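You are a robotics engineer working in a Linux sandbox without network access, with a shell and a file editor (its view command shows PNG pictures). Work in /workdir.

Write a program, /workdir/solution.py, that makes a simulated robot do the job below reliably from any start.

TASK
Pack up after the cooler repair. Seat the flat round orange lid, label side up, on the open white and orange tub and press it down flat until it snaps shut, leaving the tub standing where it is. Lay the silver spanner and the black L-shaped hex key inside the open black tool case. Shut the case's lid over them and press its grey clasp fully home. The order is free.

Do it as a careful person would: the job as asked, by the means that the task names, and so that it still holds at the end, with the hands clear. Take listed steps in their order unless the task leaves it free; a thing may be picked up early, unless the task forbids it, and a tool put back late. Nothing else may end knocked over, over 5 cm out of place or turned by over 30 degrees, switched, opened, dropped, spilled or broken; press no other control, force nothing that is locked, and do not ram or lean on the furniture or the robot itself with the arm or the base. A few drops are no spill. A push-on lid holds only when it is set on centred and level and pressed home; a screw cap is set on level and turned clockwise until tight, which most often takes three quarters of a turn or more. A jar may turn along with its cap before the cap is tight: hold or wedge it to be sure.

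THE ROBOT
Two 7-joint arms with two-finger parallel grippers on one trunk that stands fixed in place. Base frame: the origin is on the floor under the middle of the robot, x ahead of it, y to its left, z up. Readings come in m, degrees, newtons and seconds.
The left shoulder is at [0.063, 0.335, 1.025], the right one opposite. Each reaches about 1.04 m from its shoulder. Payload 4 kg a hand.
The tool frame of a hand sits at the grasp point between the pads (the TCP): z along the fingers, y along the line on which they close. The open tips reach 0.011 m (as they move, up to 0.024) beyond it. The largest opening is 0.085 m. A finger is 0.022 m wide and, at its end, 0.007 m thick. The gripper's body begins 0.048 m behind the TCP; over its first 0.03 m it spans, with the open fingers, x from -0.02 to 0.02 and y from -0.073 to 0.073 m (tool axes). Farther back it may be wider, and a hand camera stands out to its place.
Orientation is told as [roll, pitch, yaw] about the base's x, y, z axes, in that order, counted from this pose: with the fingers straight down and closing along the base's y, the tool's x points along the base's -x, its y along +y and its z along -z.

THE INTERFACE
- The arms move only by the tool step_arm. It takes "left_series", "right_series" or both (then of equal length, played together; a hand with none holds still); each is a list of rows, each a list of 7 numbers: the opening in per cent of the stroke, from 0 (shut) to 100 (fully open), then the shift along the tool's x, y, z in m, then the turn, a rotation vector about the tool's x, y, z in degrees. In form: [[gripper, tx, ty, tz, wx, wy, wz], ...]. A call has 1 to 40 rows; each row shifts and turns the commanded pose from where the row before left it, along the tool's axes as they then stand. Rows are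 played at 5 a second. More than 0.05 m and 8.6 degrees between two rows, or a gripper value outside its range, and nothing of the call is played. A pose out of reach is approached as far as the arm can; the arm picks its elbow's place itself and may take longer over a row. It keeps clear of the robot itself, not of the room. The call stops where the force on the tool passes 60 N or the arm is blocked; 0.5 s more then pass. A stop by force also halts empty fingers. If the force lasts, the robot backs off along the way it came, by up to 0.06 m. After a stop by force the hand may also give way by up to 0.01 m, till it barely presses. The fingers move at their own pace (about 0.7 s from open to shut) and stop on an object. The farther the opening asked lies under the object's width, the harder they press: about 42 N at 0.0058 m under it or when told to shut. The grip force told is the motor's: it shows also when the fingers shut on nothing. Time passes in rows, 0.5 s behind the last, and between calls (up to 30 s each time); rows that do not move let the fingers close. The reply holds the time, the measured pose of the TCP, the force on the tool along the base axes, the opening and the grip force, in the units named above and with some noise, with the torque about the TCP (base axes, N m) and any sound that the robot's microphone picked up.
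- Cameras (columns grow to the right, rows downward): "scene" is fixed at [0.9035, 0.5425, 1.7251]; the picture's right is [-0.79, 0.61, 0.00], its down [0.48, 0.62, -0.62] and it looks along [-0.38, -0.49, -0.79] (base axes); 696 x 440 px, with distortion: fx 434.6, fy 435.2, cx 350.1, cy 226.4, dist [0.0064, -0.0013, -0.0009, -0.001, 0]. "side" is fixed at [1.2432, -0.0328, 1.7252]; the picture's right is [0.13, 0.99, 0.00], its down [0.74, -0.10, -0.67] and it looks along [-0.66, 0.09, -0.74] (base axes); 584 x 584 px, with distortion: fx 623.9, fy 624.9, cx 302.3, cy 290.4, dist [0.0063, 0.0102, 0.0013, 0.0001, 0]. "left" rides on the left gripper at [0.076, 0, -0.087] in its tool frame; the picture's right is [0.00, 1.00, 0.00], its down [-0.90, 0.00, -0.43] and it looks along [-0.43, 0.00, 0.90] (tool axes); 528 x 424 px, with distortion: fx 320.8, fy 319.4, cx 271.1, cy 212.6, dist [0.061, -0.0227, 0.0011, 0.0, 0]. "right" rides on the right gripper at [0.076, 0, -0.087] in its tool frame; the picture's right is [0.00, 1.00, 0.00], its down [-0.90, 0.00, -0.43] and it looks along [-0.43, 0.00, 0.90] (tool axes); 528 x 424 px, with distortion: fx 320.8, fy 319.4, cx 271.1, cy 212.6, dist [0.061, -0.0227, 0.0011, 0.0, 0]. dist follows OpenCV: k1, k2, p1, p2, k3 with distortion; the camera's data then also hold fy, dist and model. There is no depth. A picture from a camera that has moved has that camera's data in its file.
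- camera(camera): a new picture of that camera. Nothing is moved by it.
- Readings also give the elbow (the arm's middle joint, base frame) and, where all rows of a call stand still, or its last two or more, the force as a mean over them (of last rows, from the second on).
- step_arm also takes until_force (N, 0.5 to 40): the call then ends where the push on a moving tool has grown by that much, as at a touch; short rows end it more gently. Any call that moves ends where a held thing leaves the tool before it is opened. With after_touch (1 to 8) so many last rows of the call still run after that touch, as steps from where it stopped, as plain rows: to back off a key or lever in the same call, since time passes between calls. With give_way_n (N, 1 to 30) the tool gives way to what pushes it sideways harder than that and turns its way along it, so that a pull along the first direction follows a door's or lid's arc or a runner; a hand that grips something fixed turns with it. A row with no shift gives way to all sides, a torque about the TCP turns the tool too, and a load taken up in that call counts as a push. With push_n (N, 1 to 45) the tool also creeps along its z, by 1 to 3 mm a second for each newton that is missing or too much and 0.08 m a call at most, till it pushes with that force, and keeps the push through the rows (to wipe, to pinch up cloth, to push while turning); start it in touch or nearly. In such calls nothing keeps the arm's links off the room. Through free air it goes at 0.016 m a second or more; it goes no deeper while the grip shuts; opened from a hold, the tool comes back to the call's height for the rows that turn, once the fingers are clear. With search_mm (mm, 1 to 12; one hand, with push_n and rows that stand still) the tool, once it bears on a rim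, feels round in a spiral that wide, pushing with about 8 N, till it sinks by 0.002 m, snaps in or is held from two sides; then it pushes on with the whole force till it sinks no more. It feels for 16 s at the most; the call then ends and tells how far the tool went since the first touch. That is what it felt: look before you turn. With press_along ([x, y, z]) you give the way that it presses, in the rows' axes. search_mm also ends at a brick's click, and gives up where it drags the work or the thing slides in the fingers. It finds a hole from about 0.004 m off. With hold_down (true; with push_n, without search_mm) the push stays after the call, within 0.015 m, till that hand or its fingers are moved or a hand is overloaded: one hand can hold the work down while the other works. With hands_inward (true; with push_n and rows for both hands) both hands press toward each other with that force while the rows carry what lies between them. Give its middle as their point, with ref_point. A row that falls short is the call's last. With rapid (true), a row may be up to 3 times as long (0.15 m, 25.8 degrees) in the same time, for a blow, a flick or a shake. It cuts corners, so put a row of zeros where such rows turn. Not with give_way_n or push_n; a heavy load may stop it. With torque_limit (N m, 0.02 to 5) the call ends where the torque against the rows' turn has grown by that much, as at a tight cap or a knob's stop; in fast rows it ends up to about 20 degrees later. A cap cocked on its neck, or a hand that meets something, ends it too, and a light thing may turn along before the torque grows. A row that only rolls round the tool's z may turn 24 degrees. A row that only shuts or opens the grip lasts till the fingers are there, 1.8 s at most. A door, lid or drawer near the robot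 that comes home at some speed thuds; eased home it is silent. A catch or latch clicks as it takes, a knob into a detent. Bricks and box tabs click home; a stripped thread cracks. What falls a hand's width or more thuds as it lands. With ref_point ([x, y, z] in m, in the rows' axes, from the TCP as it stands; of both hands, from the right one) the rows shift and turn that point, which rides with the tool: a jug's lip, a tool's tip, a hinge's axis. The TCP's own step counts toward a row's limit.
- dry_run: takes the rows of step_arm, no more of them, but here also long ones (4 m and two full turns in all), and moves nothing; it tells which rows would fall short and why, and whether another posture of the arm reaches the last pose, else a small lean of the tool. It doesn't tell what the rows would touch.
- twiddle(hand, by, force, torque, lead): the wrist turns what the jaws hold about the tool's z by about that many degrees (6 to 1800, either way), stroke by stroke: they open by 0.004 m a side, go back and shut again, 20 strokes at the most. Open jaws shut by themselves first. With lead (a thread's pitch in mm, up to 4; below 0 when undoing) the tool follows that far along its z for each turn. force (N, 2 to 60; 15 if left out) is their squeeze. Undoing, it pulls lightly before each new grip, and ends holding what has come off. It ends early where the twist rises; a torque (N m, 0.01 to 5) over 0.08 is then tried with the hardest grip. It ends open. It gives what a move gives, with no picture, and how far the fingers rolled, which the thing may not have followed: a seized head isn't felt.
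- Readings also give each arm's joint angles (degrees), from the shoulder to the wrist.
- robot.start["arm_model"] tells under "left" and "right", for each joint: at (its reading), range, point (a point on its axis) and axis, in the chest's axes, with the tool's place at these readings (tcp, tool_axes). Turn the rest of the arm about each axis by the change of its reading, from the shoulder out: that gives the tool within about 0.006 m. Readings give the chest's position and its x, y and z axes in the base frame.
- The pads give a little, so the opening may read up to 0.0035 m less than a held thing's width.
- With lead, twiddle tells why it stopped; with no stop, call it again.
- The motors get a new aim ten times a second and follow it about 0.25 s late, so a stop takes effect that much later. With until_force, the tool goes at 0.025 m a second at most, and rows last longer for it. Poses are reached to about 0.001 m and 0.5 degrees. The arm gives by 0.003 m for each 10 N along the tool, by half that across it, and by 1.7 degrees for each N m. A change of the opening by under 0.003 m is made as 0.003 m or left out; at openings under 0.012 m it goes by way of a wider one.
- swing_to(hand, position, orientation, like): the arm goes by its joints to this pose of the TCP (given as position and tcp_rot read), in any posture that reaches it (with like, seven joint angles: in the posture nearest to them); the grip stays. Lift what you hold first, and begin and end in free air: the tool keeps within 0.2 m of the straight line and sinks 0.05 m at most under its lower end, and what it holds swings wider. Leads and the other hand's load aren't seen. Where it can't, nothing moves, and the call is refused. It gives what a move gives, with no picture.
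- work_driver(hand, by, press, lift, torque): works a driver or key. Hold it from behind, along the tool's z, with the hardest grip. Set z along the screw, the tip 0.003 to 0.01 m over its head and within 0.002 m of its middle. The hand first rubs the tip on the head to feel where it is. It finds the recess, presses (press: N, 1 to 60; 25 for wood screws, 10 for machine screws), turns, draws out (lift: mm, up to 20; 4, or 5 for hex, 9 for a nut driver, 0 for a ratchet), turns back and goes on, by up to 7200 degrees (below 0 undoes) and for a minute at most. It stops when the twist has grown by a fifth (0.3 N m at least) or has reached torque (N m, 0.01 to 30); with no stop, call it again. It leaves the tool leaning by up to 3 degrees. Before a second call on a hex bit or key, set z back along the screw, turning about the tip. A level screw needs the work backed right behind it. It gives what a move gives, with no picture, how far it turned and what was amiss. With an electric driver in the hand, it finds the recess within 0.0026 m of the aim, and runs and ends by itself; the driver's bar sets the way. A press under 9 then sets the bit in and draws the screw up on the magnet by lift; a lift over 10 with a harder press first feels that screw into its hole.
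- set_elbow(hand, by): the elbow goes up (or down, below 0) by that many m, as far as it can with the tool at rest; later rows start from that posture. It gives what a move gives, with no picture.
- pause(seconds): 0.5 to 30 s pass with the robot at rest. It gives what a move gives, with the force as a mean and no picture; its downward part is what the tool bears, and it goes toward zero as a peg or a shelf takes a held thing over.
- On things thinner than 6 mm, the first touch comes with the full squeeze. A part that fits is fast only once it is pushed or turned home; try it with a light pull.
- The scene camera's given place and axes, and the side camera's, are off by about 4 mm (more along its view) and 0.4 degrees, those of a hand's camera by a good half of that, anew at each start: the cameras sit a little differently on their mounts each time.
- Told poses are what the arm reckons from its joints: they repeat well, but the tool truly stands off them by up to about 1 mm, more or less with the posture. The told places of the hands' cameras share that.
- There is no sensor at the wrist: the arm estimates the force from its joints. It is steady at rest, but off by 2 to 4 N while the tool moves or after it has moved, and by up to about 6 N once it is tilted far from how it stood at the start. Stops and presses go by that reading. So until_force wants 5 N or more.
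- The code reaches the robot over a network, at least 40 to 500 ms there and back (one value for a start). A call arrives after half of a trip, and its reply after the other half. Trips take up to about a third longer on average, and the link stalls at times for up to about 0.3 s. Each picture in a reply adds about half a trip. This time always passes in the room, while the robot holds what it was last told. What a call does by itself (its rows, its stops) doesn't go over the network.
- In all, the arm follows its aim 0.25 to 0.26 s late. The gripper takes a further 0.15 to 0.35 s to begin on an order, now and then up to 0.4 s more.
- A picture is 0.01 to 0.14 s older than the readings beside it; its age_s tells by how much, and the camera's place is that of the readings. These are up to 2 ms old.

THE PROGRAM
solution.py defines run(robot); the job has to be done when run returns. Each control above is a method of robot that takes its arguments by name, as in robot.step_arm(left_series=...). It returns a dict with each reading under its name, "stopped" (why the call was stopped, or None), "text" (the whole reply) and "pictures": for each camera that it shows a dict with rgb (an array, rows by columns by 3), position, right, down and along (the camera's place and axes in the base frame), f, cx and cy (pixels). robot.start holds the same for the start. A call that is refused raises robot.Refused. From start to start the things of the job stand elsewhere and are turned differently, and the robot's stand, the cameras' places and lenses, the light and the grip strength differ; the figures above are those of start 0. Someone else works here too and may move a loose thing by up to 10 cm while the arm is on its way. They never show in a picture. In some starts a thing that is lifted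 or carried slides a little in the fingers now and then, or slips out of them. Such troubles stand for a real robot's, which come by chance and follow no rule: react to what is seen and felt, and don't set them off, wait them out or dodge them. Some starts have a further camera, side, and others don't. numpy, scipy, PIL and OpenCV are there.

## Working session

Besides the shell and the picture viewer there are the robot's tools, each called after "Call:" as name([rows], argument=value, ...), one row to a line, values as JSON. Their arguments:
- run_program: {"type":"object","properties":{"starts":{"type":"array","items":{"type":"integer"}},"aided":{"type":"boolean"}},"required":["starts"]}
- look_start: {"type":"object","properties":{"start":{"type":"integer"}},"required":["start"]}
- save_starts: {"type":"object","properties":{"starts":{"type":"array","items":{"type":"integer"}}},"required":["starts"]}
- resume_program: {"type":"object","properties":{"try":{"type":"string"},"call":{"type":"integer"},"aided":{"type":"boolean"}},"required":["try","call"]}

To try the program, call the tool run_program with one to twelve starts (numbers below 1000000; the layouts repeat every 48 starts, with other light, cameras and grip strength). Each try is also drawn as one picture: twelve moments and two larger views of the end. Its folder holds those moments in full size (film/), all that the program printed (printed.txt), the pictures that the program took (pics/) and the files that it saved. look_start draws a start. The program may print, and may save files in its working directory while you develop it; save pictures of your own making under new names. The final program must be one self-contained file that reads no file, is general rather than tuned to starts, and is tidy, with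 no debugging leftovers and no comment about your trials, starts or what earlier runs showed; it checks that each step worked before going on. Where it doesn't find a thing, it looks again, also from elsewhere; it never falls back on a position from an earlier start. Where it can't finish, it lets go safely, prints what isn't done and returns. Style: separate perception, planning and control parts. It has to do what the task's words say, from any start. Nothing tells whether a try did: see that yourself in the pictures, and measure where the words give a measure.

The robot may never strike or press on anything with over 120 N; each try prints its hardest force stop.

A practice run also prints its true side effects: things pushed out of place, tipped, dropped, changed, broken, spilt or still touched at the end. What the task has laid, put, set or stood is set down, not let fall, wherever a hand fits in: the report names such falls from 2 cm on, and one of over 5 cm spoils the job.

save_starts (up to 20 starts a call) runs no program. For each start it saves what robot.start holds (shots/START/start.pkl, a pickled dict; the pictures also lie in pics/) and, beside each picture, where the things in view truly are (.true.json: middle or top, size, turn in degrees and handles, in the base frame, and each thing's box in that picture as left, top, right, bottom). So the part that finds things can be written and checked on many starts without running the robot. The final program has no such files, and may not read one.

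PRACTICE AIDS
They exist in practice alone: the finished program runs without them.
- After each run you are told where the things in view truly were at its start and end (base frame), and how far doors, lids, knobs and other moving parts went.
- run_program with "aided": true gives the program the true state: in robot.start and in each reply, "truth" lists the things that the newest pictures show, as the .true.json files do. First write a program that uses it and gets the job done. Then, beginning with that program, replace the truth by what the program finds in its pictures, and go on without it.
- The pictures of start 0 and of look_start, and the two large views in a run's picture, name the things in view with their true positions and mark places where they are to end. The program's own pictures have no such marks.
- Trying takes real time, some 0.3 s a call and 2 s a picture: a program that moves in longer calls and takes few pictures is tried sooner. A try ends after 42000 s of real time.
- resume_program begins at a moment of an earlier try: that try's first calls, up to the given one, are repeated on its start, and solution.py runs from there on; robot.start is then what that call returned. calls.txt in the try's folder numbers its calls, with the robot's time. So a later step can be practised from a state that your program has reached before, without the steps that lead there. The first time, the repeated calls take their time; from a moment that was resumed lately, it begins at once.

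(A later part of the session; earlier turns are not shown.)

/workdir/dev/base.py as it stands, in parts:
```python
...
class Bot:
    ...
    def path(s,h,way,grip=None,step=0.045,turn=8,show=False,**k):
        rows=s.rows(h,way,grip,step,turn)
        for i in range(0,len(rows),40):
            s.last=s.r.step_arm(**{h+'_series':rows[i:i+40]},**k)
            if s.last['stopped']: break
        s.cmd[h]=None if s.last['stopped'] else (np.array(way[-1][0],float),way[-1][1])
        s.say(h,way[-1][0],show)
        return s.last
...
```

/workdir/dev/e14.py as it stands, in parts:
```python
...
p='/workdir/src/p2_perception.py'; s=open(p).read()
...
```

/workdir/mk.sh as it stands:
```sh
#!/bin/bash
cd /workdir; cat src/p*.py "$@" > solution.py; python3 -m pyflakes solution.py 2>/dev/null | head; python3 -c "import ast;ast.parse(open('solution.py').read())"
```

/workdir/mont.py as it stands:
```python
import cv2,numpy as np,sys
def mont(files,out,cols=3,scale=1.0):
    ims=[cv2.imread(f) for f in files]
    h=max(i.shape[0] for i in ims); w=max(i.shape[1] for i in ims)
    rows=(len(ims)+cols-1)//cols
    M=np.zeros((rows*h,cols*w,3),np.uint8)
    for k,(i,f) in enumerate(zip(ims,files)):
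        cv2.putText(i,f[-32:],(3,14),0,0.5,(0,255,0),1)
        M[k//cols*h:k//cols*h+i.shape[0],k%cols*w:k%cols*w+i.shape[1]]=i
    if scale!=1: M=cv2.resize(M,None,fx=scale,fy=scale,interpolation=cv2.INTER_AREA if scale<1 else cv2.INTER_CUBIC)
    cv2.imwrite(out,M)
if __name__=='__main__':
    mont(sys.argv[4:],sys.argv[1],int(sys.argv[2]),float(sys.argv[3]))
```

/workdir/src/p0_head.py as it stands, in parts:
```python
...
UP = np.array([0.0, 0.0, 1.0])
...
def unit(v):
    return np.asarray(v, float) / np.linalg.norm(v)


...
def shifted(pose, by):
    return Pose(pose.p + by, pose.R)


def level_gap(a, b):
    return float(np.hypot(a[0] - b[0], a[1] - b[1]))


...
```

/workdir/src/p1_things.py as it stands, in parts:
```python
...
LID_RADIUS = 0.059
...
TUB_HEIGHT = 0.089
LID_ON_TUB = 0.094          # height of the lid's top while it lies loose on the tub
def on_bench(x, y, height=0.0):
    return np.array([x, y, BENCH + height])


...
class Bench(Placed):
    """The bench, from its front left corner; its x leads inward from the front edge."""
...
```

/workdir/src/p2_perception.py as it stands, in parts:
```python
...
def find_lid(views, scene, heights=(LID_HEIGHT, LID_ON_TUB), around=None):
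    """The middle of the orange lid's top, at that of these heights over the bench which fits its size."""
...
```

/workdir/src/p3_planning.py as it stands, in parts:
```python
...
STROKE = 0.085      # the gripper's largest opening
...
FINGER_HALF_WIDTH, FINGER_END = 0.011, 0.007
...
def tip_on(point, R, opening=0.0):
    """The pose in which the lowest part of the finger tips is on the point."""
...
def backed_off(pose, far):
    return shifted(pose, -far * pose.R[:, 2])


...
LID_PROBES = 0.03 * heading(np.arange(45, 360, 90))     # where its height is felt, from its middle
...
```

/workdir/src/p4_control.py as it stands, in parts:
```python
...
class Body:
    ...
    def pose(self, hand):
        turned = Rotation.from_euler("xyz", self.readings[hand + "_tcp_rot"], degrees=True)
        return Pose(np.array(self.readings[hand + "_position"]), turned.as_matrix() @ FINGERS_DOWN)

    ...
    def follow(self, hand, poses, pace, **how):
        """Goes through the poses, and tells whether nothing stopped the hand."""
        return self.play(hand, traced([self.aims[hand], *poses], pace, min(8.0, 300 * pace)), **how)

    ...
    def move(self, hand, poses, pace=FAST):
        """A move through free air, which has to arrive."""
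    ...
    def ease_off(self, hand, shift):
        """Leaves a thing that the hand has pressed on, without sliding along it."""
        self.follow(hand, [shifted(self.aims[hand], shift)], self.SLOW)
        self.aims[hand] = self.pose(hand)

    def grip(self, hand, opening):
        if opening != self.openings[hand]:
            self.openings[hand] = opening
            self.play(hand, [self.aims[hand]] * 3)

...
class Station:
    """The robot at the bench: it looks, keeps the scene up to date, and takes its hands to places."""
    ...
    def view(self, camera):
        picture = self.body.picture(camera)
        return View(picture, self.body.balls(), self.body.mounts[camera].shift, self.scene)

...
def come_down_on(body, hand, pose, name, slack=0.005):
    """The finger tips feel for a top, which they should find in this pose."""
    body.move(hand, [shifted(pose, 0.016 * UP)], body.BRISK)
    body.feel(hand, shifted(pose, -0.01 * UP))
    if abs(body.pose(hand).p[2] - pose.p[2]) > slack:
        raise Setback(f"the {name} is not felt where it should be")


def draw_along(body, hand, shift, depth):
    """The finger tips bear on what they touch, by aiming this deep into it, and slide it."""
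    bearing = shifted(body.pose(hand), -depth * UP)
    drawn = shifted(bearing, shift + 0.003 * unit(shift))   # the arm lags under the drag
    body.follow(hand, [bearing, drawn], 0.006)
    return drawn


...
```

View /workdir/runs/080_start299/film.png

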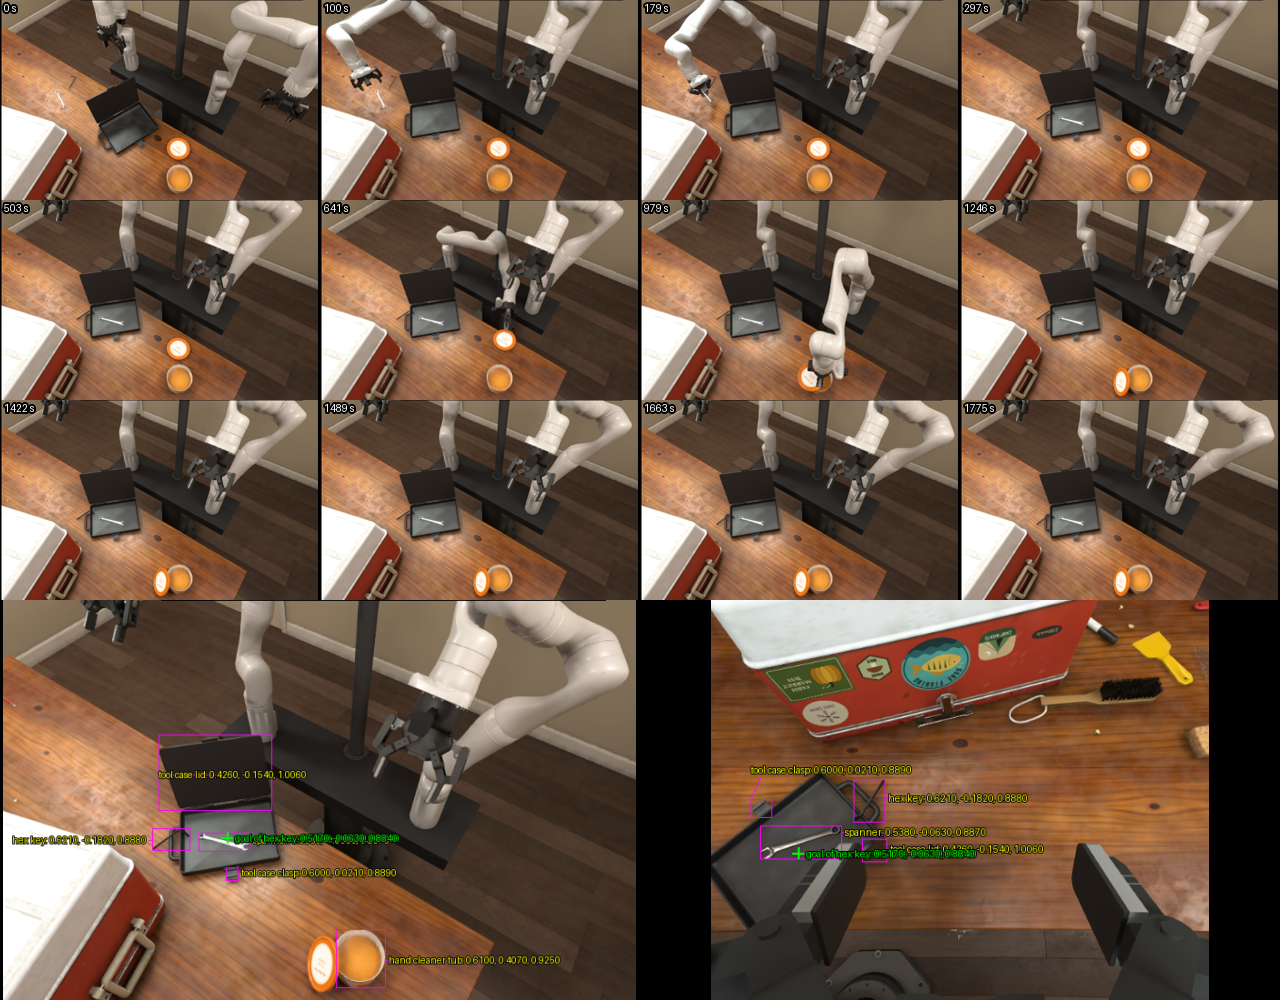

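View /workdir/runs/080_start300/film.png

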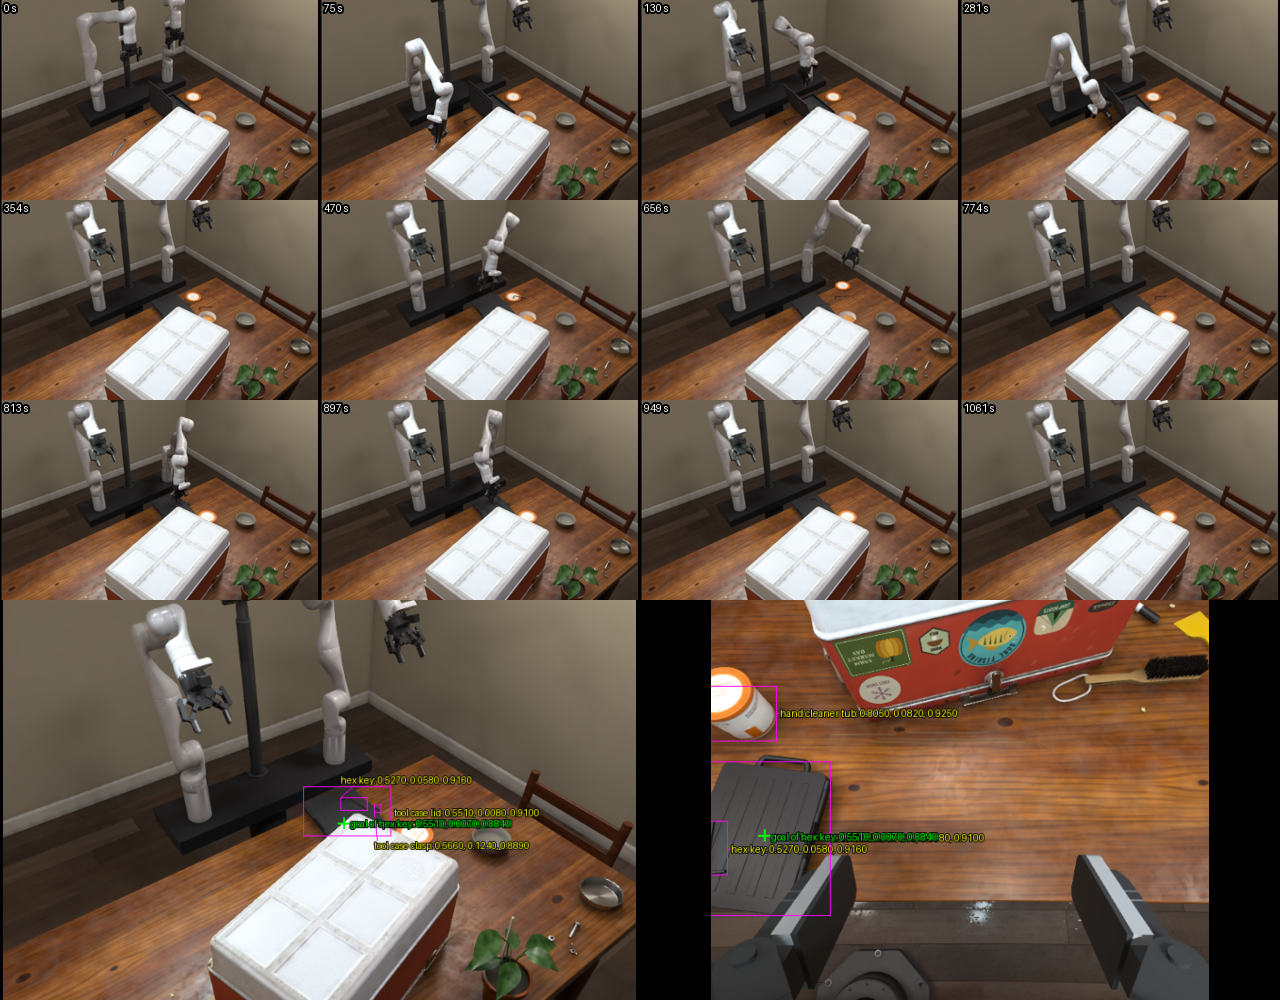

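```bash
cd /workdir/runs/080_start299 && python3 - <<'EOF'
import glob,json,os
L=[l.split() for l in open('calls.txt')]
cams=[(int(l[0]),float(l[1])) for l in L if l[-1]=='camera']
fs=sorted([f for f in glob.glob('pics/*.png') if not os.path.basename(f).startswith('000')],key=lambda f:int(os.path.basename(f).split('_')[0]))
for (c,t),f in zip(cams,fs):
    if 590<t<1060: print(f'{c}:{t:.0f}:{os.path.basename(f)[:-4]}',end=' ')
EOF
```

```text
326:590:357_right 330:600:361_left 337:616:369_left 354:652:387_left 356:657:389_left 359:662:392_left 367:679:401_left 378:700:412_left 433:793:470_left 434:794:471_right 438:801:475_left 451:823:488_left 452:824:489_right 456:831:493_left 469:853:507_left 470:853:508_right 474:860:512_left 487:882:526_left 488:883:527_right 492:890:531_left 505:912:544_left 506:912:545_right 510:920:549_left 523:943:563_left 524:943:564_right 528:951:568_left 
```

```bash
cd /workdir/runs/080_start299 && sed -n 354,433p calls.txt | awk '{printf "%s:%s%s ",$1,$2,($4=="step_arm"?"":substr($4,1,3))}'; cd pics && python3 /workdir/mont.py /workdir/tmp/m1.png 3 0.8 387_left.png 389_left.png 392_left.png 401_left.png 412_left.png 470_left.png 475_left.png 493_left.png 568_left.png
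```

```text
354:652.3cam 355:656.9 356:657.2cam 357:658.5 358:662.0 359:662.3cam 360:665.1 361:666.9 362:668.0 363:669.8 364:671.0 365:675.1 366:678.5 367:678.8cam 368:679.5dry 369:679.8dry 370:682.4 371:684.9 372:689.6swi 373:694.3swi 374:694.8dry 375:695.1dry 376:698.0 377:699.8 378:700.1cam 379:702.6 380:704.8 381:707.1 382:708.4 383:709.8 384:712.0 385:713.2 386:714.6 387:716.8 388:718.0 389:719.5 390:722.0 391:723.2 392:724.8 393:727.1 394:728.7 395:730.0 396:731.5 397:733.8 398:735.0 399:736.4 400:738.5 401:739.8 402:741.3 403:743.6 404:744.9 405:746.3 406:748.8 407:750.1 408:752.5 409:754.7 410:756.1 411:757.3 412:758.7 413:761.0 414:763.0 415:764.4 416:766.6 417:767.8 418:769.3 419:771.5 420:772.7 421:774.2 422:776.5 423:777.7 424:779.4 425:782.0 426:783.8 427:786.0 428:786.4dry 429:786.8dry 430:789.0 431:791.6 432:792.7 433:793.0cam 
```

View /workdir/tmp/m1.png

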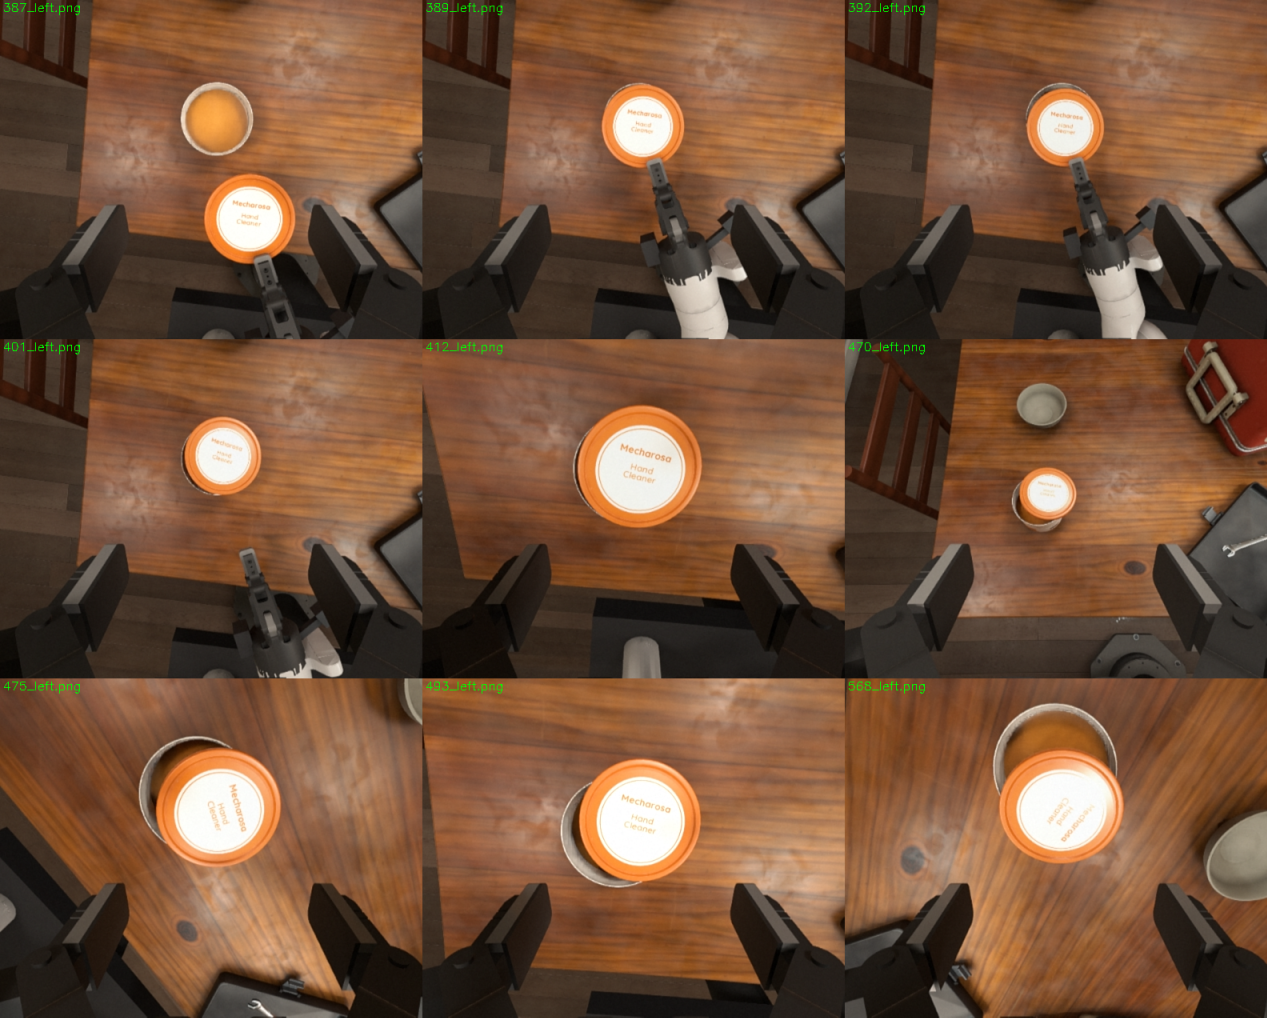

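```bash
cd /workdir && cat > tmp/x_seat.py <<'EOF'


def run(robot):
    st = Station(robot); body, scene = st.body, st.scene
    hand = "left"; R = body.aims[hand].R
    scene.bench = Bench(0.38, 0.65, 0)
    tub = on_bench(0.61, 0.407, TUB_HEIGHT); scene.tub = tub
    lid = find_lid([st.view(hand)], scene, [LID_ON_TUB], tub)
    ref = find_lid([st.view("scene")], scene, [LID_ON_TUB], tub)
    print("lid", lid.round(4), "off", (lid - tub).round(4), "R", R.round(2).tolist())
    def where(tag):
        seen_ = find_lid([st.view("scene")], scene, [LID_ON_TUB], tub)
        print(tag, None if seen_ is None else (1000 * (seen_ - ref + lid - tub)[:2]).round(1))
    middle = on_bench(*tub[:2], LID_ON_TUB)
    body.grip(hand, 0)
    for _ in range(3):
        heights = []
        for way in LID_PROBES:
            come_down_on(body, hand, tip_on(middle + way, R), "lid", 0.02)
            heights.append(body.pose(hand).p[2] - tip_on(middle + way, R).p[2])
            body.ease_off(hand, 0.014 * UP)
        slope = np.mean([2 * h * unit(w) for h, w in zip(heights, LID_PROBES)], axis=0)
        print("heights", (1000 * np.array(heights)).round(1), "slope", (1000 * slope).round(1))
        if np.linalg.norm(slope) < 0.0008:
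            break
        come_down_on(body, hand, tip_on(lid + 0.035 * unit(slope), R), "lid", 0.02)
        draw_along(body, hand, max(level_gap(lid, middle), 0.005) * unit(slope), 0.003)
        body.ease_off(hand, 0.016 * UP)
        here = body.aims[hand]
        body.move(hand, [backed_off(tip_on(middle, R), 0.12)]); body.grip(hand, STROKE)
        lid2 = find_lid([st.view(hand)], scene, [LID_ON_TUB], tub); print("now off", (1000 * (lid2 - tub)[:2]).round(1))
        body.grip(hand, 0)
        lid = middle
EOF
./mk.sh tmp/x_seat.py
```

```text
(no output)
```

Call:
resume_program(try="080_start299", call=377)

```text
start 299: the program ran to its end; ended at 806 s after 63 calls; force stops 0; side effects: tool case was pushed out of place; hex key was let fall 4 cm into its place; picture: runs/081_start299/film.png
truly, at the start (base frame, m): hand cleaner tub middle [0.61, 0.407, 0.925], turned -170.0 degrees; spanner middle [0.597, -0.409, 0.883], turned 69.0 degrees; tool case top [0.517, 0.038, 0.884], turned 70.0 degrees; hex key middle [0.474, -0.466, 0.882], turned -157.0 degrees; tool case lid middle [0.48, -0.062, 1.01], turned to 92.1 degrees (shut 0.0, open 105.0); tool case clasp middle [0.558, 0.148, 0.889], turned to 75.0 degrees (shut 0.0, open 75.0); tool case middle [0.535, 0.035, 0.893], turned 70.0 degrees
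truly, at the end (base frame, m): hand cleaner tub middle [0.61, 0.407, 0.925], turned -170.0 degrees; spanner middle [0.538, -0.063, 0.887], turned 109.0 degrees; tool case top [0.517, -0.063, 0.884], turned 45.0 degrees; hex key middle [0.599, -0.203, 0.885], turned 153.0 degrees; tool case lid middle [0.425, -0.154, 1.006], turned to 105.0 degrees (shut 0.0, open 105.0); tool case clasp middle [0.6, 0.02, 0.889], turned to 75.0 degrees (shut 0.0, open 75.0); lid middle [0.613, 0.398, 0.972], turned -101.0 degrees; stoneware bowl middle [0.88, 0.41, 0.903], turned -90.0 degrees
truly, parts that move: tool case lid turns from 0 (shut) to 105 (open) degrees: 92.1 at the start, 92.1 to 105 on the way, 105 at the end; tool case clasp turns from 0 (shut) to 75 (open) degrees: 75 at the start, 75 to 75 on the way, 75 at the end; cooler latch turns from 0 (shut) to 90 (open) degrees: -0 at the start, -0 to -0 on the way, -0 at the end; cooler lid turns from 0 (shut) to 100 (open) degrees: -0 at the start, -0 to -0 on the way, -0 at the end; plain end carrying handle turns from 0 (shut) to 168 (open) degrees: -0 at the start, -0 to -0 on the way, -0 at the end
lid [0.6153 0.3986 0.974 ] off [ 0.0053 -0.0084  0.005 ] R [[0.99, 0.11, 0.0], [0.11, -0.99, 0.0], [0.0, 0.0, -1.0]]
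heights [4.1 3.9 3.4 1.2] slope [-0.7  1.2  0. ]
now off [ 4.8 -7.8]
heights [4.  4.1 2.7 1.1] slope [-0.6  1.5  0. ]
now off [ 0.1 -6.1]
heights [4.  4.1 2.4 1. ] slope [-0.5  1.7  0. ]
now off [ 2.5 -7.8]
```

```bash
cd /workdir && cat > tmp/x_seat.py <<'EOF'


def run(robot):
    st = Station(robot); body, scene = st.body, st.scene
    hand = "left"; R = body.aims[hand].R
    scene.bench = Bench(0.38, 0.65, 0)
    tub = on_bench(0.612, 0.4075, TUB_HEIGHT); scene.tub = tub
    middle = on_bench(*tub[:2], LID_ON_TUB); hover = body.aims[hand]
    def look():
        body.move(hand, [hover]); body.grip(hand, STROKE)
        lid = find_lid([st.view(hand)], scene, [LID_ON_TUB], tub); body.grip(hand, 0)
        return lid
    def drag(lid, goal, at, depth):
        way = unit((goal - lid) * (1, 1, 0))
        come_down_on(body, hand, tip_on(lid + at * way, R), "lid", 0.02)
        draw_along(body, hand, (goal - lid) * (1, 1, 0), depth)
        body.ease_off(hand, 0.02 * UP)
    def push(lid, goal):
        way = unit((goal - lid) * (1, 1, 0))
        half = np.abs(way @ R[:, :2]) @ (FINGER_HALF_WIDTH, FINGER_END)
        a = tip_on(on_bench(*(lid - (LID_RADIUS + half + 0.008) * way)[:2], TUB_HEIGHT - 0.002), R)
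        b = tip_on(on_bench(*(goal - (LID_RADIUS + half - 0.001) * way)[:2], TUB_HEIGHT - 0.002), R)
        body.move(hand, [shifted(a, 0.025 * UP), a], body.SLOW)
        body.follow(hand, [b], 0.002, until_force=8)
        body.move(hand, [a, shifted(a, 0.03 * UP)], body.SLOW)
    lid = look(); print("start", (1000 * (lid - tub)[:2]).round(1))
    for what, goal, *args in PLAN:
        (drag if what == "drag" else push)(lid, middle + np.array([*goal, 0]) / 1000, *args)
        lid = look(); print(what, goal, args, "->", (1000 * (lid - tub)[:2]).round(1))


PLAN = [("drag", (0, -18), 0, 0.003), ("drag", (0, -8), 0, 0.003), ("drag", (15, -10), 0, 0.003), ("push", (5, -5)),
        ("drag", (20, -20), 0, 0.003), ("drag", (4, -4), 0, 0.003), ("drag", (0, 0), 0, 0.003), ("push", (0, 0))]
EOF
./mk.sh tmp/x_seat.py
```

```text
(no output)
```

Call:
resume_program(try="080_start299", call=377)

```text
start 299: the program ran to its end; ended at 820 s after 65 calls; force stops 0; side effects: tool case was pushed out of place; hex key was let fall 4 cm into its place; picture: runs/082_start299/film.png
truly, at the start (base frame, m): hand cleaner tub middle [0.61, 0.407, 0.925], turned -170.0 degrees; spanner middle [0.597, -0.409, 0.883], turned 69.0 degrees; tool case top [0.517, 0.038, 0.884], turned 70.0 degrees; hex key middle [0.474, -0.466, 0.882], turned -157.0 degrees; tool case lid middle [0.48, -0.062, 1.01], turned to 92.1 degrees (shut 0.0, open 105.0); tool case clasp middle [0.558, 0.148, 0.889], turned to 75.0 degrees (shut 0.0, open 75.0); tool case middle [0.535, 0.035, 0.893], turned 70.0 degrees
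truly, at the end (base frame, m): hand cleaner tub middle [0.61, 0.408, 0.925], turned -170.0 degrees; spanner middle [0.538, -0.063, 0.887], turned 109.0 degrees; tool case top [0.517, -0.063, 0.884], turned 45.0 degrees; hex key middle [0.599, -0.203, 0.885], turned 153.0 degrees; tool case lid middle [0.425, -0.154, 1.006], turned to 105.0 degrees (shut 0.0, open 105.0); tool case clasp middle [0.6, 0.02, 0.889], turned to 75.0 degrees (shut 0.0, open 75.0); lid middle [0.611, 0.407, 0.972], turned -96.0 degrees; stoneware bowl middle [0.88, 0.41, 0.903], turned -90.0 degrees
truly, parts that move: tool case lid turns from 0 (shut) to 105 (open) degrees: 92.1 at the start, 92.1 to 105 on the way, 105 at the end; tool case clasp turns from 0 (shut) to 75 (open) degrees: 75 at the start, 75 to 75 on the way, 75 at the end; plain end carrying handle turns from 0 (shut) to 168 (open) degrees: -0 at the start, -0 to -0 on the way, -0 at the end
start [ 3.1 -8.6]
drag (0, -18) [0, 0.003] -> [  2.1 -10.3]
drag (0, -8) [0, 0.003] -> [-0.9 -8.2]
drag (15, -10) [0, 0.003] -> [ 3.4 -9.9]
push (5, -5) [] -> [ 0.4 -4.4]
drag (20, -20) [0, 0.003] -> [ 3.4 -5.9]
drag (4, -4) [0, 0.003] -> [ 0.9 -4.2]
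drag (0, 0) [0, 0.003] -> [ 2.8 -3.8]
push (0, 0) [] -> [ 1.7 -0.4]
```

```bash
cd /workdir && ls && ls src tmp | head -100 && wc -l src/*.py && cat mk.sh
```

```text
dev
last.sh
mk.sh
mont.py
pics
runs
shots
solution.py
src
start0
summ.py
tmp
src:
p0_head.py
p1_things.py
p2_perception.py
p3_planning.py
p4_control.py
p5_job.py

tmp:
a.txt
b.txt
c0scene.png
c1.txt
c11scene.png
c14scene.png
c18scene.png
c2.txt
c3.txt
c32scene.png
c4.txt
c8scene.png
caseset.pkl
d1.py
d2.py
d22.py
d3.py
d4.py
d5.py
d6.py
d7.py
d8.py
e1.py
e10.py
e11.py
e2.py
e20.py
e21.py
e22.py
e23.py
e24.py
e25.py
e26.py
e27.py
e28.py
e29.py
e3.py
e30.py
e31.py
e32.py
e33.py
e34.py
e35.py
e4.py
e5.py
e6.py
e7.py
e8.py
e9.py
e_off.py
e_turn.py
e_turn2.py
e_turn3.py
e_turn4.py
e_turn5.py
h0.txt
h1.txt
incase.pkl
left.pkl
lidfeat.pkl
lidset.pkl
m.png
m1.png
m2.png
m3.png
o1.txt
o2.txt
s0.txt
s1.txt
scene48_0.pkl
scene48_1.pkl
scene48_10.pkl
scene48_11.pkl
scene48_12.pkl
scene48_13.pkl
scene48_14.pkl
scene48_15.pkl
scene48_16.pkl
scene48_17.pkl
scene48_18.pkl
scene48_19.pkl
scene48_2.pkl
scene48_20.pkl
scene48_21.pkl
scene48_22.pkl
scene48_23.pkl
scene48_24.pkl
scene48_25.pkl
scene48_26.pkl
scene48_27.pkl
scene48_28.pkl
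   133 src/p0_head.py
   301 src/p1_things.py
   664 src/p2_perception.py
   988 src/p3_planning.py
   887 src/p4_control.py
    52 src/p5_job.py
  3025 total
#!/bin/bash
cd /workdir; cat src/p*.py "$@" > solution.py; python3 -m pyflakes solution.py 2>/dev/null | head; python3 -c "import ast;ast.parse(open('solution.py').read())"
```

```bash
cd /workdir && cat src/p0_head.py src/p1_things.py
```

```text
"""Pack up after the cooler repair.

The spanner and the hex key are laid in the tool case, the case is eased shut and
its clasp pressed home, and the orange lid is seated on the tub and snapped on.

Parts: geometry, the things' shapes, perception, planning, control, the job.
Lengths are in metres in the base frame, angles in degrees unless they are joints'.
"""
import contextlib
import copy
import heapq
import itertools
import re
from collections import defaultdict, namedtuple
from operator import itemgetter

import cv2
import numpy as np
from scipy import ndimage
from scipy.spatial.distance import cdist
from scipy.spatial.transform import Rotation

# ================================================================ geometry

UP = np.array([0.0, 0.0, 1.0])
FINGERS_DOWN = np.diag([-1.0, 1.0, -1.0])
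HANDS = ("left", "right")

Pose = namedtuple("Pose", "p R")    # place, and axes as columns


def other_hand(hand):
    return "right" if hand == "left" else "left"


def unit(v):
    return np.asarray(v, float) / np.linalg.norm(v)


def cos(angle):
    return np.cos(np.radians(angle))


def sin(angle):
    return np.sin(np.radians(angle))


def heading(yaw):
    """The level direction at this yaw."""
    return np.stack([cos(yaw), sin(yaw), np.zeros_like(yaw, float)], -1)


def yaw_of(v):
    return np.degrees(np.arctan2(v[1], v[0]))


def wrapped(angle, period=360):
    return (angle + period / 2) % period - period / 2


def turn(axis, angle):
    return Rotation.from_rotvec(np.radians(angle) * unit(axis)).as_matrix()


def yawed(yaw):
    c, s = cos(yaw), sin(yaw)
    return np.array([[c, -s, 0.0], [s, c, 0.0], [0.0, 0.0, 1.0]])


def turn_between(R, Q):
    """The rotation vector, in R's own axes, that takes R to Q."""
    return Rotation.from_matrix(R.T @ Q).as_rotvec(degrees=True)


def tool_axes(z, x):
    """Axes with the fingers along z and the camera's side as near to x as can be."""
    z = unit(z)
    x = unit(x - z * (x @ z))
    return np.column_stack([x, np.cross(z, x), z])


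def leaning(lean, yaw):
    """The fingers' direction, tipped from straight down toward this yaw."""
    return sin(lean) * heading(yaw) - cos(lean) * UP


def shifted(pose, by):
    return Pose(pose.p + by, pose.R)


def level_gap(a, b):
    return float(np.hypot(a[0] - b[0], a[1] - b[1]))


def between(a, b, step, step_turn):
    """Poses along the straight way from a to b, without a itself."""
    spin = turn_between(a.R, b.R)
    n = int(max(np.linalg.norm(b.p - a.p) / step, np.linalg.norm(spin) / step_turn)) + 1
    parts = np.arange(1, n + 1) / n
    turns = Rotation.from_rotvec(np.outer(parts, spin), degrees=True).as_matrix()
    return [Pose(a.p + t * (b.p - a.p), a.R @ Q) for t, Q in zip(parts, turns)]


def traced(poses, step=0.03, step_turn=12):
    """The way through these poses in small steps."""
    return poses[:1] + [x for a, b in zip(poses, poses[1:]) for x in between(a, b, step, step_turn)]


class Block:
    """A box, whose upright edges may be rounded out by a radius: with no width, a cylinder."""

    def __init__(self, centre, half, axes=np.eye(3), radius=0.0, margin=0.005):
        self.centre, self.half, self.axes = np.asarray(centre, float), np.asarray(half, float), axes
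        self.radius, self.margin = radius, margin

    @classmethod
    def spanning(cls, origin, axes, low, high, **more):
        low, high = np.array(low), np.array(high)
        return cls(origin + axes @ (low + high) / 2, (high - low) / 2, axes, **more)

    def distance(self, points):
        out = np.abs((points - self.centre) @ self.axes) - self.half
        side = np.hypot(np.maximum(out[..., 0], 0), np.maximum(out[..., 1], 0)) - self.radius
        return np.hypot(np.maximum(side, 0), np.maximum(out[..., 2], 0))

    def corners(self, grow=0.0):
        signs = np.array(list(itertools.product((-1, 1), repeat=3)))
        points = signs * (self.half + grow)
        if self.radius:
            points = (points[:, None] + self.radius * heading(np.arange(0, 360, 30))).reshape(-1, 3)
        return self.centre + points @ self.axes.T


# ================================================================ the things' shapes

BENCH = 0.880               # height of the bench top
LID_RADIUS = 0.059
LID_HEIGHT = 0.0095
LID_SKIRT = 0.007           # how deep the lid is hollow from below
LABEL_RADIUS = 0.0415
TUB_RADIUS = 0.055
TUB_HEIGHT = 0.089
LID_ON_TUB = 0.094          # height of the lid's top while it lies loose on the tub


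def on_bench(x, y, height=0.0):
    return np.array([x, y, BENCH + height])


def upright_cylinder(foot, radius, height, margin=0.005):
    return Block(foot + UP * height / 2, (0, 0, height / 2), radius=radius, margin=margin)


def tub_block(rim):
    return upright_cylinder(on_bench(*rim[:2]), TUB_RADIUS, TUB_HEIGHT)


def lid_block(top):
    return upright_cylinder(top - UP * LID_HEIGHT, LID_RADIUS, LID_HEIGHT, margin=0.002)


class Placed:
    """Something that stands on the bench, with its own level axes."""

    def __init__(self, x, y, yaw):
        self.origin, self.yaw, self.axes = on_bench(x, y), yaw, yawed(yaw)

    def at(self, *local):
        return self.origin + np.array(local, float).squeeze() @ self.axes.T

    def box(self, low, high, **more):
        return Block.spanning(self.origin, self.axes, low, high, **more)

    def moved_from(self, before):
        """How far it has moved, with a turn counted at a tenth of a metre from its middle."""
        return level_gap(self.origin, before.origin) + 0.1 * np.radians(abs(self.turned_from(before)))

    def turned_from(self, before):
        return wrapped(self.yaw - before.yaw)


class Bench(Placed):
    """The bench, from its front left corner; its x leads inward from the front edge."""

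    def depth(self, points):
        return (points - self.origin) @ self.axes[:, 0]

    def holds(self, points):
        local = (points - self.origin) @ self.axes
        return (local[..., 0] > 0) & (local[..., 1] < 0)

    def blocks(self):
        return {"bench": self.box((0, -2.2, -0.3), (1.2, 0, 0), margin=0.002),
                "chair": self.box((0.15, 0.02, -0.5), (1.2, 0.6, 0.12), margin=0.01)}


class Cooler(Placed):
    HALF = np.array([0.162, 0.275])
    RED_HEIGHT, HEIGHT = 0.19, 0.315

    def red_part(self):
        return self.box((*-self.HALF, 0), (*self.HALF, self.RED_HEIGHT))

    def blocks(self):
        wide, long = self.HALF
        return {"cooler": self.box((-wide, -long, 0), (wide, long, self.HEIGHT), margin=0.018),
                "cooler handles": self.box((-0.085, -long - 0.035, 0), (0.085, long + 0.035, 0.1), margin=0.01),
                "cooler latch": self.box((-wide - 0.025, -0.06, 0), (wide + 0.025, 0.06, 0.08), margin=0.01)}


class Case(Placed):
    """The tool case, from the middle of its floor; its x leads from the hinge to the clasp."""
    HALF = np.array([0.098, 0.129])
    INNER = np.array([0.09, 0.12])
    FLOOR, WALL, TOP = 0.004, 0.026, 0.035
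    HINGE = np.array([-0.101, 0.0, 0.028])
    CLASP = np.array([0.1035, 0.0, 0.012])
    FLAP_LENGTH, FLAP_WIDTH = 0.030, 0.028
    LID_LENGTH = 0.2
    STAYS_OPEN = (90, 105)      # the lid stands by itself between these angles
    LIDS = ("case lid", "case lid laid back")   # names of the blocks for those two places of the lid

    def __init__(self, x, y, yaw, opening, opening_in_doubt=False):
        super().__init__(x, y, yaw)
        self.opening, self.opening_in_doubt = opening, opening_in_doubt

    def put(self, x, y, yaw):
        return Case(x, y, yaw, self.opening, self.opening_in_doubt)

    def slid(self, shift, spin=0.0):
        """The case after a slide, in which an open lid may fall back to its stop."""
        return Case(*(self.origin + shift)[:2], self.yaw + spin, self.opening, self.opening > 0)

    def way_to(self, goal):
        """The case at even steps from here to the goal."""
        shift, spin = goal.origin - self.origin, goal.turned_from(self)
        return [self.slid(part * shift, part * spin) for part in np.linspace(0, 1, 9)]

    def lid_axes(self, opening):
        c, s = cos(opening), sin(opening)
        return self.axes @ np.array([[c, 0, -s], [0, 1, 0], [s, 0, c]])

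    def tray(self):
        return self.box((*-self.HALF, 0), (*self.HALF, self.WALL), margin=0.002)

    def lid(self, opening=None):
        axes = self.lid_axes(self.opening if opening is None else opening)
        return Block.spanning(self.at(self.HINGE), axes, (0.002, -self.HALF[1], -0.002),
                              (self.LID_LENGTH, self.HALF[1], 0.007), margin=0.004)

    def lids(self):
        """The lid, in all the places where it may be."""
        return [self.lid(opening) for opening in (self.STAYS_OPEN if self.opening_in_doubt else [self.opening])]

    def shell(self):
        return [self.tray(), self.lid()]

    def outlined(self):
        """The blocks whose edges show against the bench, each with the spacing of the points to look at."""
        body = self.box((*-self.HALF, 0.004), (*self.HALF, (self.WALL if self.opening else self.TOP) - 0.001))
        flap = self.box((self.HALF[0], -self.FLAP_WIDTH / 2, 0.012), (0.133, self.FLAP_WIDTH / 2, 0.019))
        return [(body, 0.014), (flap, 0.004)]

    def floor(self):
        return self.box((*-self.INNER, self.FLOOR), (*self.INNER, self.FLOOR))

    def flap(self):
        """The clasp, as it sticks out when it is open."""
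        half = self.FLAP_WIDTH / 2
        return self.box((self.HALF[0], -half, 0.006), (self.CLASP[0] + self.FLAP_LENGTH, half, 0.016), margin=0.002)

    def handle(self):
        return self.box((-0.055, -self.HALF[1] - 0.037, 0), (0.055, -self.HALF[1], 0.02), margin=0.002)

    def blocks(self):
        lids = dict(zip(self.LIDS, self.lids()))
        return {"case": self.tray(), "case handle": self.handle(), "clasp": self.flap(), **lids}

    def points(self):
        """Points all over the case, with its lid, handle and clasp."""
        corners = np.array([block.corners() for block in self.blocks().values()])
        starts, ends = np.triu_indices(8, 1)
        return np.linspace(corners[:, starts], corners[:, ends], 9).reshape(-1, 3)

    def room_inside(self, points):
        """How far these points lie inside the walls, at the least."""
        return (self.INNER - np.abs((points - self.origin) @ self.axes)[..., :2]).min((-1, -2))

    def is_over_wall(self, points, slack=0.0):
        local = np.abs((points - self.origin) @ self.axes)[..., :2]
        return (local < self.HALF + slack).all(-1) & (local > self.INNER - slack).any(-1)

    def bears(self, tool):
        """Whether a wall may be under some part of the tool."""
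        return self.is_over_wall(tool.outline(), 0.002).any()

    def bears_shaft(self, tool):
        return self.bears(tool) and self.is_over_wall(tool.outline()[:BAR_POINTS], 0.008).any()

    def crosses_wall(self, points, yaw):
        """Whether a bar at this yaw would cross the wall that is nearest to each point, not run along it."""
        nearest = np.abs(np.abs((points - self.origin) @ self.axes)[..., :2] - self.HALF).argmin(-1)
        return np.abs(heading(yaw) @ self.axes)[nearest] > sin(25)

    def level_at(self, point):
        """The height of what is under the point: the case's floor, or the bench."""
        return self.FLOOR if self.room_inside(point[None]) > -0.004 else 0.0

    def walls(self):
        (x, y), (far_x, far_y) = self.INNER, self.HALF
        spans = (((x, -far_y), (far_x, far_y)), ((-far_x, -far_y), (-x, far_y)),
                 ((-far_x, y), (far_x, far_y)), ((-far_x, -far_y), (far_x, -y)))
        return [self.box((*low, 0), (*high, self.WALL)) for low, high in spans]


ON_BENCH, IN_CASE, ACROSS_WALL = 0.0, Case.FLOOR, 0.017    # the levels at which a tool's middle may lie
BAR_POINTS = 13     # so many points stand for each bar of a tool; the first bar is its shaft


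class Tool(Placed):
    """A flat tool, from the place where it is best gripped; its x runs along the shaft."""

    def __init__(self, kind, x, y, yaw, mirrored=False, level=ON_BENCH):
        super().__init__(x, y, yaw)
        self.kind, self.mirrored = kind, mirrored
        self.level = level      # of what it lies on, or its lower end

    def outline(self):
        """Points along the tool's middle line."""
        return self.at(self.kind.spine * (1, -1 if self.mirrored else 1, 0))

    def block(self):
        spine = self.kind.spine * (1, -1 if self.mirrored else 1, 0)
        rim = (self.kind.grip_width / 2, self.kind.grip_width, 0)
        return self.box(spine.min(0) - rim, spine.max(0) + rim + (self.level + self.kind.thickness) * UP)

    def near_ends(self):
        """Points on its top, a finger's half width short of each end."""
        points = np.array([(*place, 0) - 0.013 * heading(yaw) for place, yaw in self.kind.ends])
        return self.at(points * (1, -1 if self.mirrored else 1, 0)) + (self.level + self.kind.thickness) * UP

    def put(self, origin, spin):
        return Tool(self.kind, *origin[:2], self.yaw + spin, self.mirrored, self.level)

    def riding(self, before, after):
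        """Where it lies once the thing that it lies in has moved."""
        return self.put(after.at((self.origin - before.origin) @ before.axes), after.yaw - before.yaw)


class ToolKind:
    """A tool's shape: straight bars (from, to, width), and free ends (place, direction)."""

    def __init__(self, name, bars, ends, grip_width, thickness):
        self.name, self.grip_width, self.thickness = name, grip_width, thickness
        self.bars, self.ends = bars, ends
        self.spine = np.vstack([np.linspace((*a, 0), (*b, 0), BAR_POINTS) for a, b, _ in bars])


SPANNER = ToolKind("spanner", [((-0.072, 0), (0.072, 0), 0.012)],
                   [((-0.074, 0), 180), ((0.074, 0), 0)], grip_width=0.011, thickness=0.007)
HEX_KEY = ToolKind("hex key", [((-0.054, 0), (0.036, 0), 0.005), ((0.038, 0.006), (0.038, 0.031), 0.005)],
                   [((-0.055, 0), 180), ((0.038, 0.033), 90)], grip_width=0.005, thickness=0.005)
TOOLS = (SPANNER, HEX_KEY)


def on_spanner(x, y):
    """Which of these points lie on a spanner whose jaw points along x."""
    ring, jaw = np.hypot(x + 0.0645, y), np.hypot(x - 0.062, y)
    shank = (np.abs(y) < 0.0052 + 0.015 * x) & (np.abs(x) < 0.057)
    return shank | ((ring > 0.005) & (ring < 0.0095)) | ((jaw < 0.013) & ((x < 0.061) | (np.abs(y) > 0.0055)))


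class Scene:
    """What is known of the bench and the things on it. Of lid and tub: the middle of the top.

    tools holds those that lie on the bench, stowed those that lie in the case, by their kind.
    """

    def __init__(self):
        self.bench = self.cooler = self.case = self.tub = self.lid = None
        self.tools, self.stowed, self.clutter = {}, {}, []
        self.seen_close = {}        # tools that a close look has shown elsewhere than they were thought to be
        self.last_known = {}        # for each kind of tool, the place where it was last seen or held
        self.swept = []             # tools, as they lay when a finger went along the top of the case's wall
        self.case_in_sight = self.clasp_is_stiff = self.lid_upturned = False
        self.case_home = None       # the case as it is to be left
        self.case_turns = 0         # how often the robot has set out to turn it for the tools
        self.case_handled = False   # whether the robot has touched it since it was last seen

    def lid_is_on_tub(self):
        return self.lid is not None and self.lid[2] > BENCH + TUB_HEIGHT

    def is_complete(self):
        """Whether all the things of the job have a known place."""
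        return self.lid is not None and self.tub is not None and {*self.tools, *self.stowed} == set(TOOLS)

    def may_lean(self, tool):
        """Whether the tool may lean on the case's wall; one that a sweep has left alone does not."""
        return self.case.bears(tool) and all(level_gap(tool.origin, old.origin) > 0.008 for old in self.swept)

    def move_case(self, case):
        if self.case is None:
            self.case_home = case
        elif not self.case_handled and level_gap(case.origin, self.case.origin) > 0.02:   # someone wants it there
            self.case_home = self.case_home.slid(case.origin - self.case.origin, case.turned_from(self.case))
        self.stowed = {kind: tool.riding(self.case, case) for kind, tool in self.stowed.items()}
        self.case, self.case_handled = case, False

    def blocks(self):
        blocks = {f"clutter {i}": block for i, block in enumerate(self.clutter)}
        for thing in (self.bench, self.cooler, self.case):
            blocks.update(thing.blocks() if thing else {})
        if self.tub is not None:
            blocks["tub"] = tub_block(self.tub)
        if self.lid is not None:
            blocks["lid"] = lid_block(self.lid)
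        return blocks

    def standing(self, but=()):
        """The things on the bench, which hide it from a camera."""
        return [block for name, block in self.blocks().items()
                if not name.startswith(("bench", "chair", "clutter", *but))]

    def room_to_slide(self, goal):
        """The room between the case and the other things, at each step of its way to the goal.

        Its lid needs the more to spare, the higher up: a touch would bring it down.
        """
        others = self.standing(but=("case", "clasp")) + self.clutter + [tool.block() for tool in self.tools.values()]
        points = np.array([case.points() for case in self.case.way_to(goal)])
        distances = np.min([block.distance(points) for block in others], axis=0, initial=1.0)
        return (distances - 0.1 * np.maximum(points[..., 2] - BENCH - Case.TOP, 0)).min(1)
```

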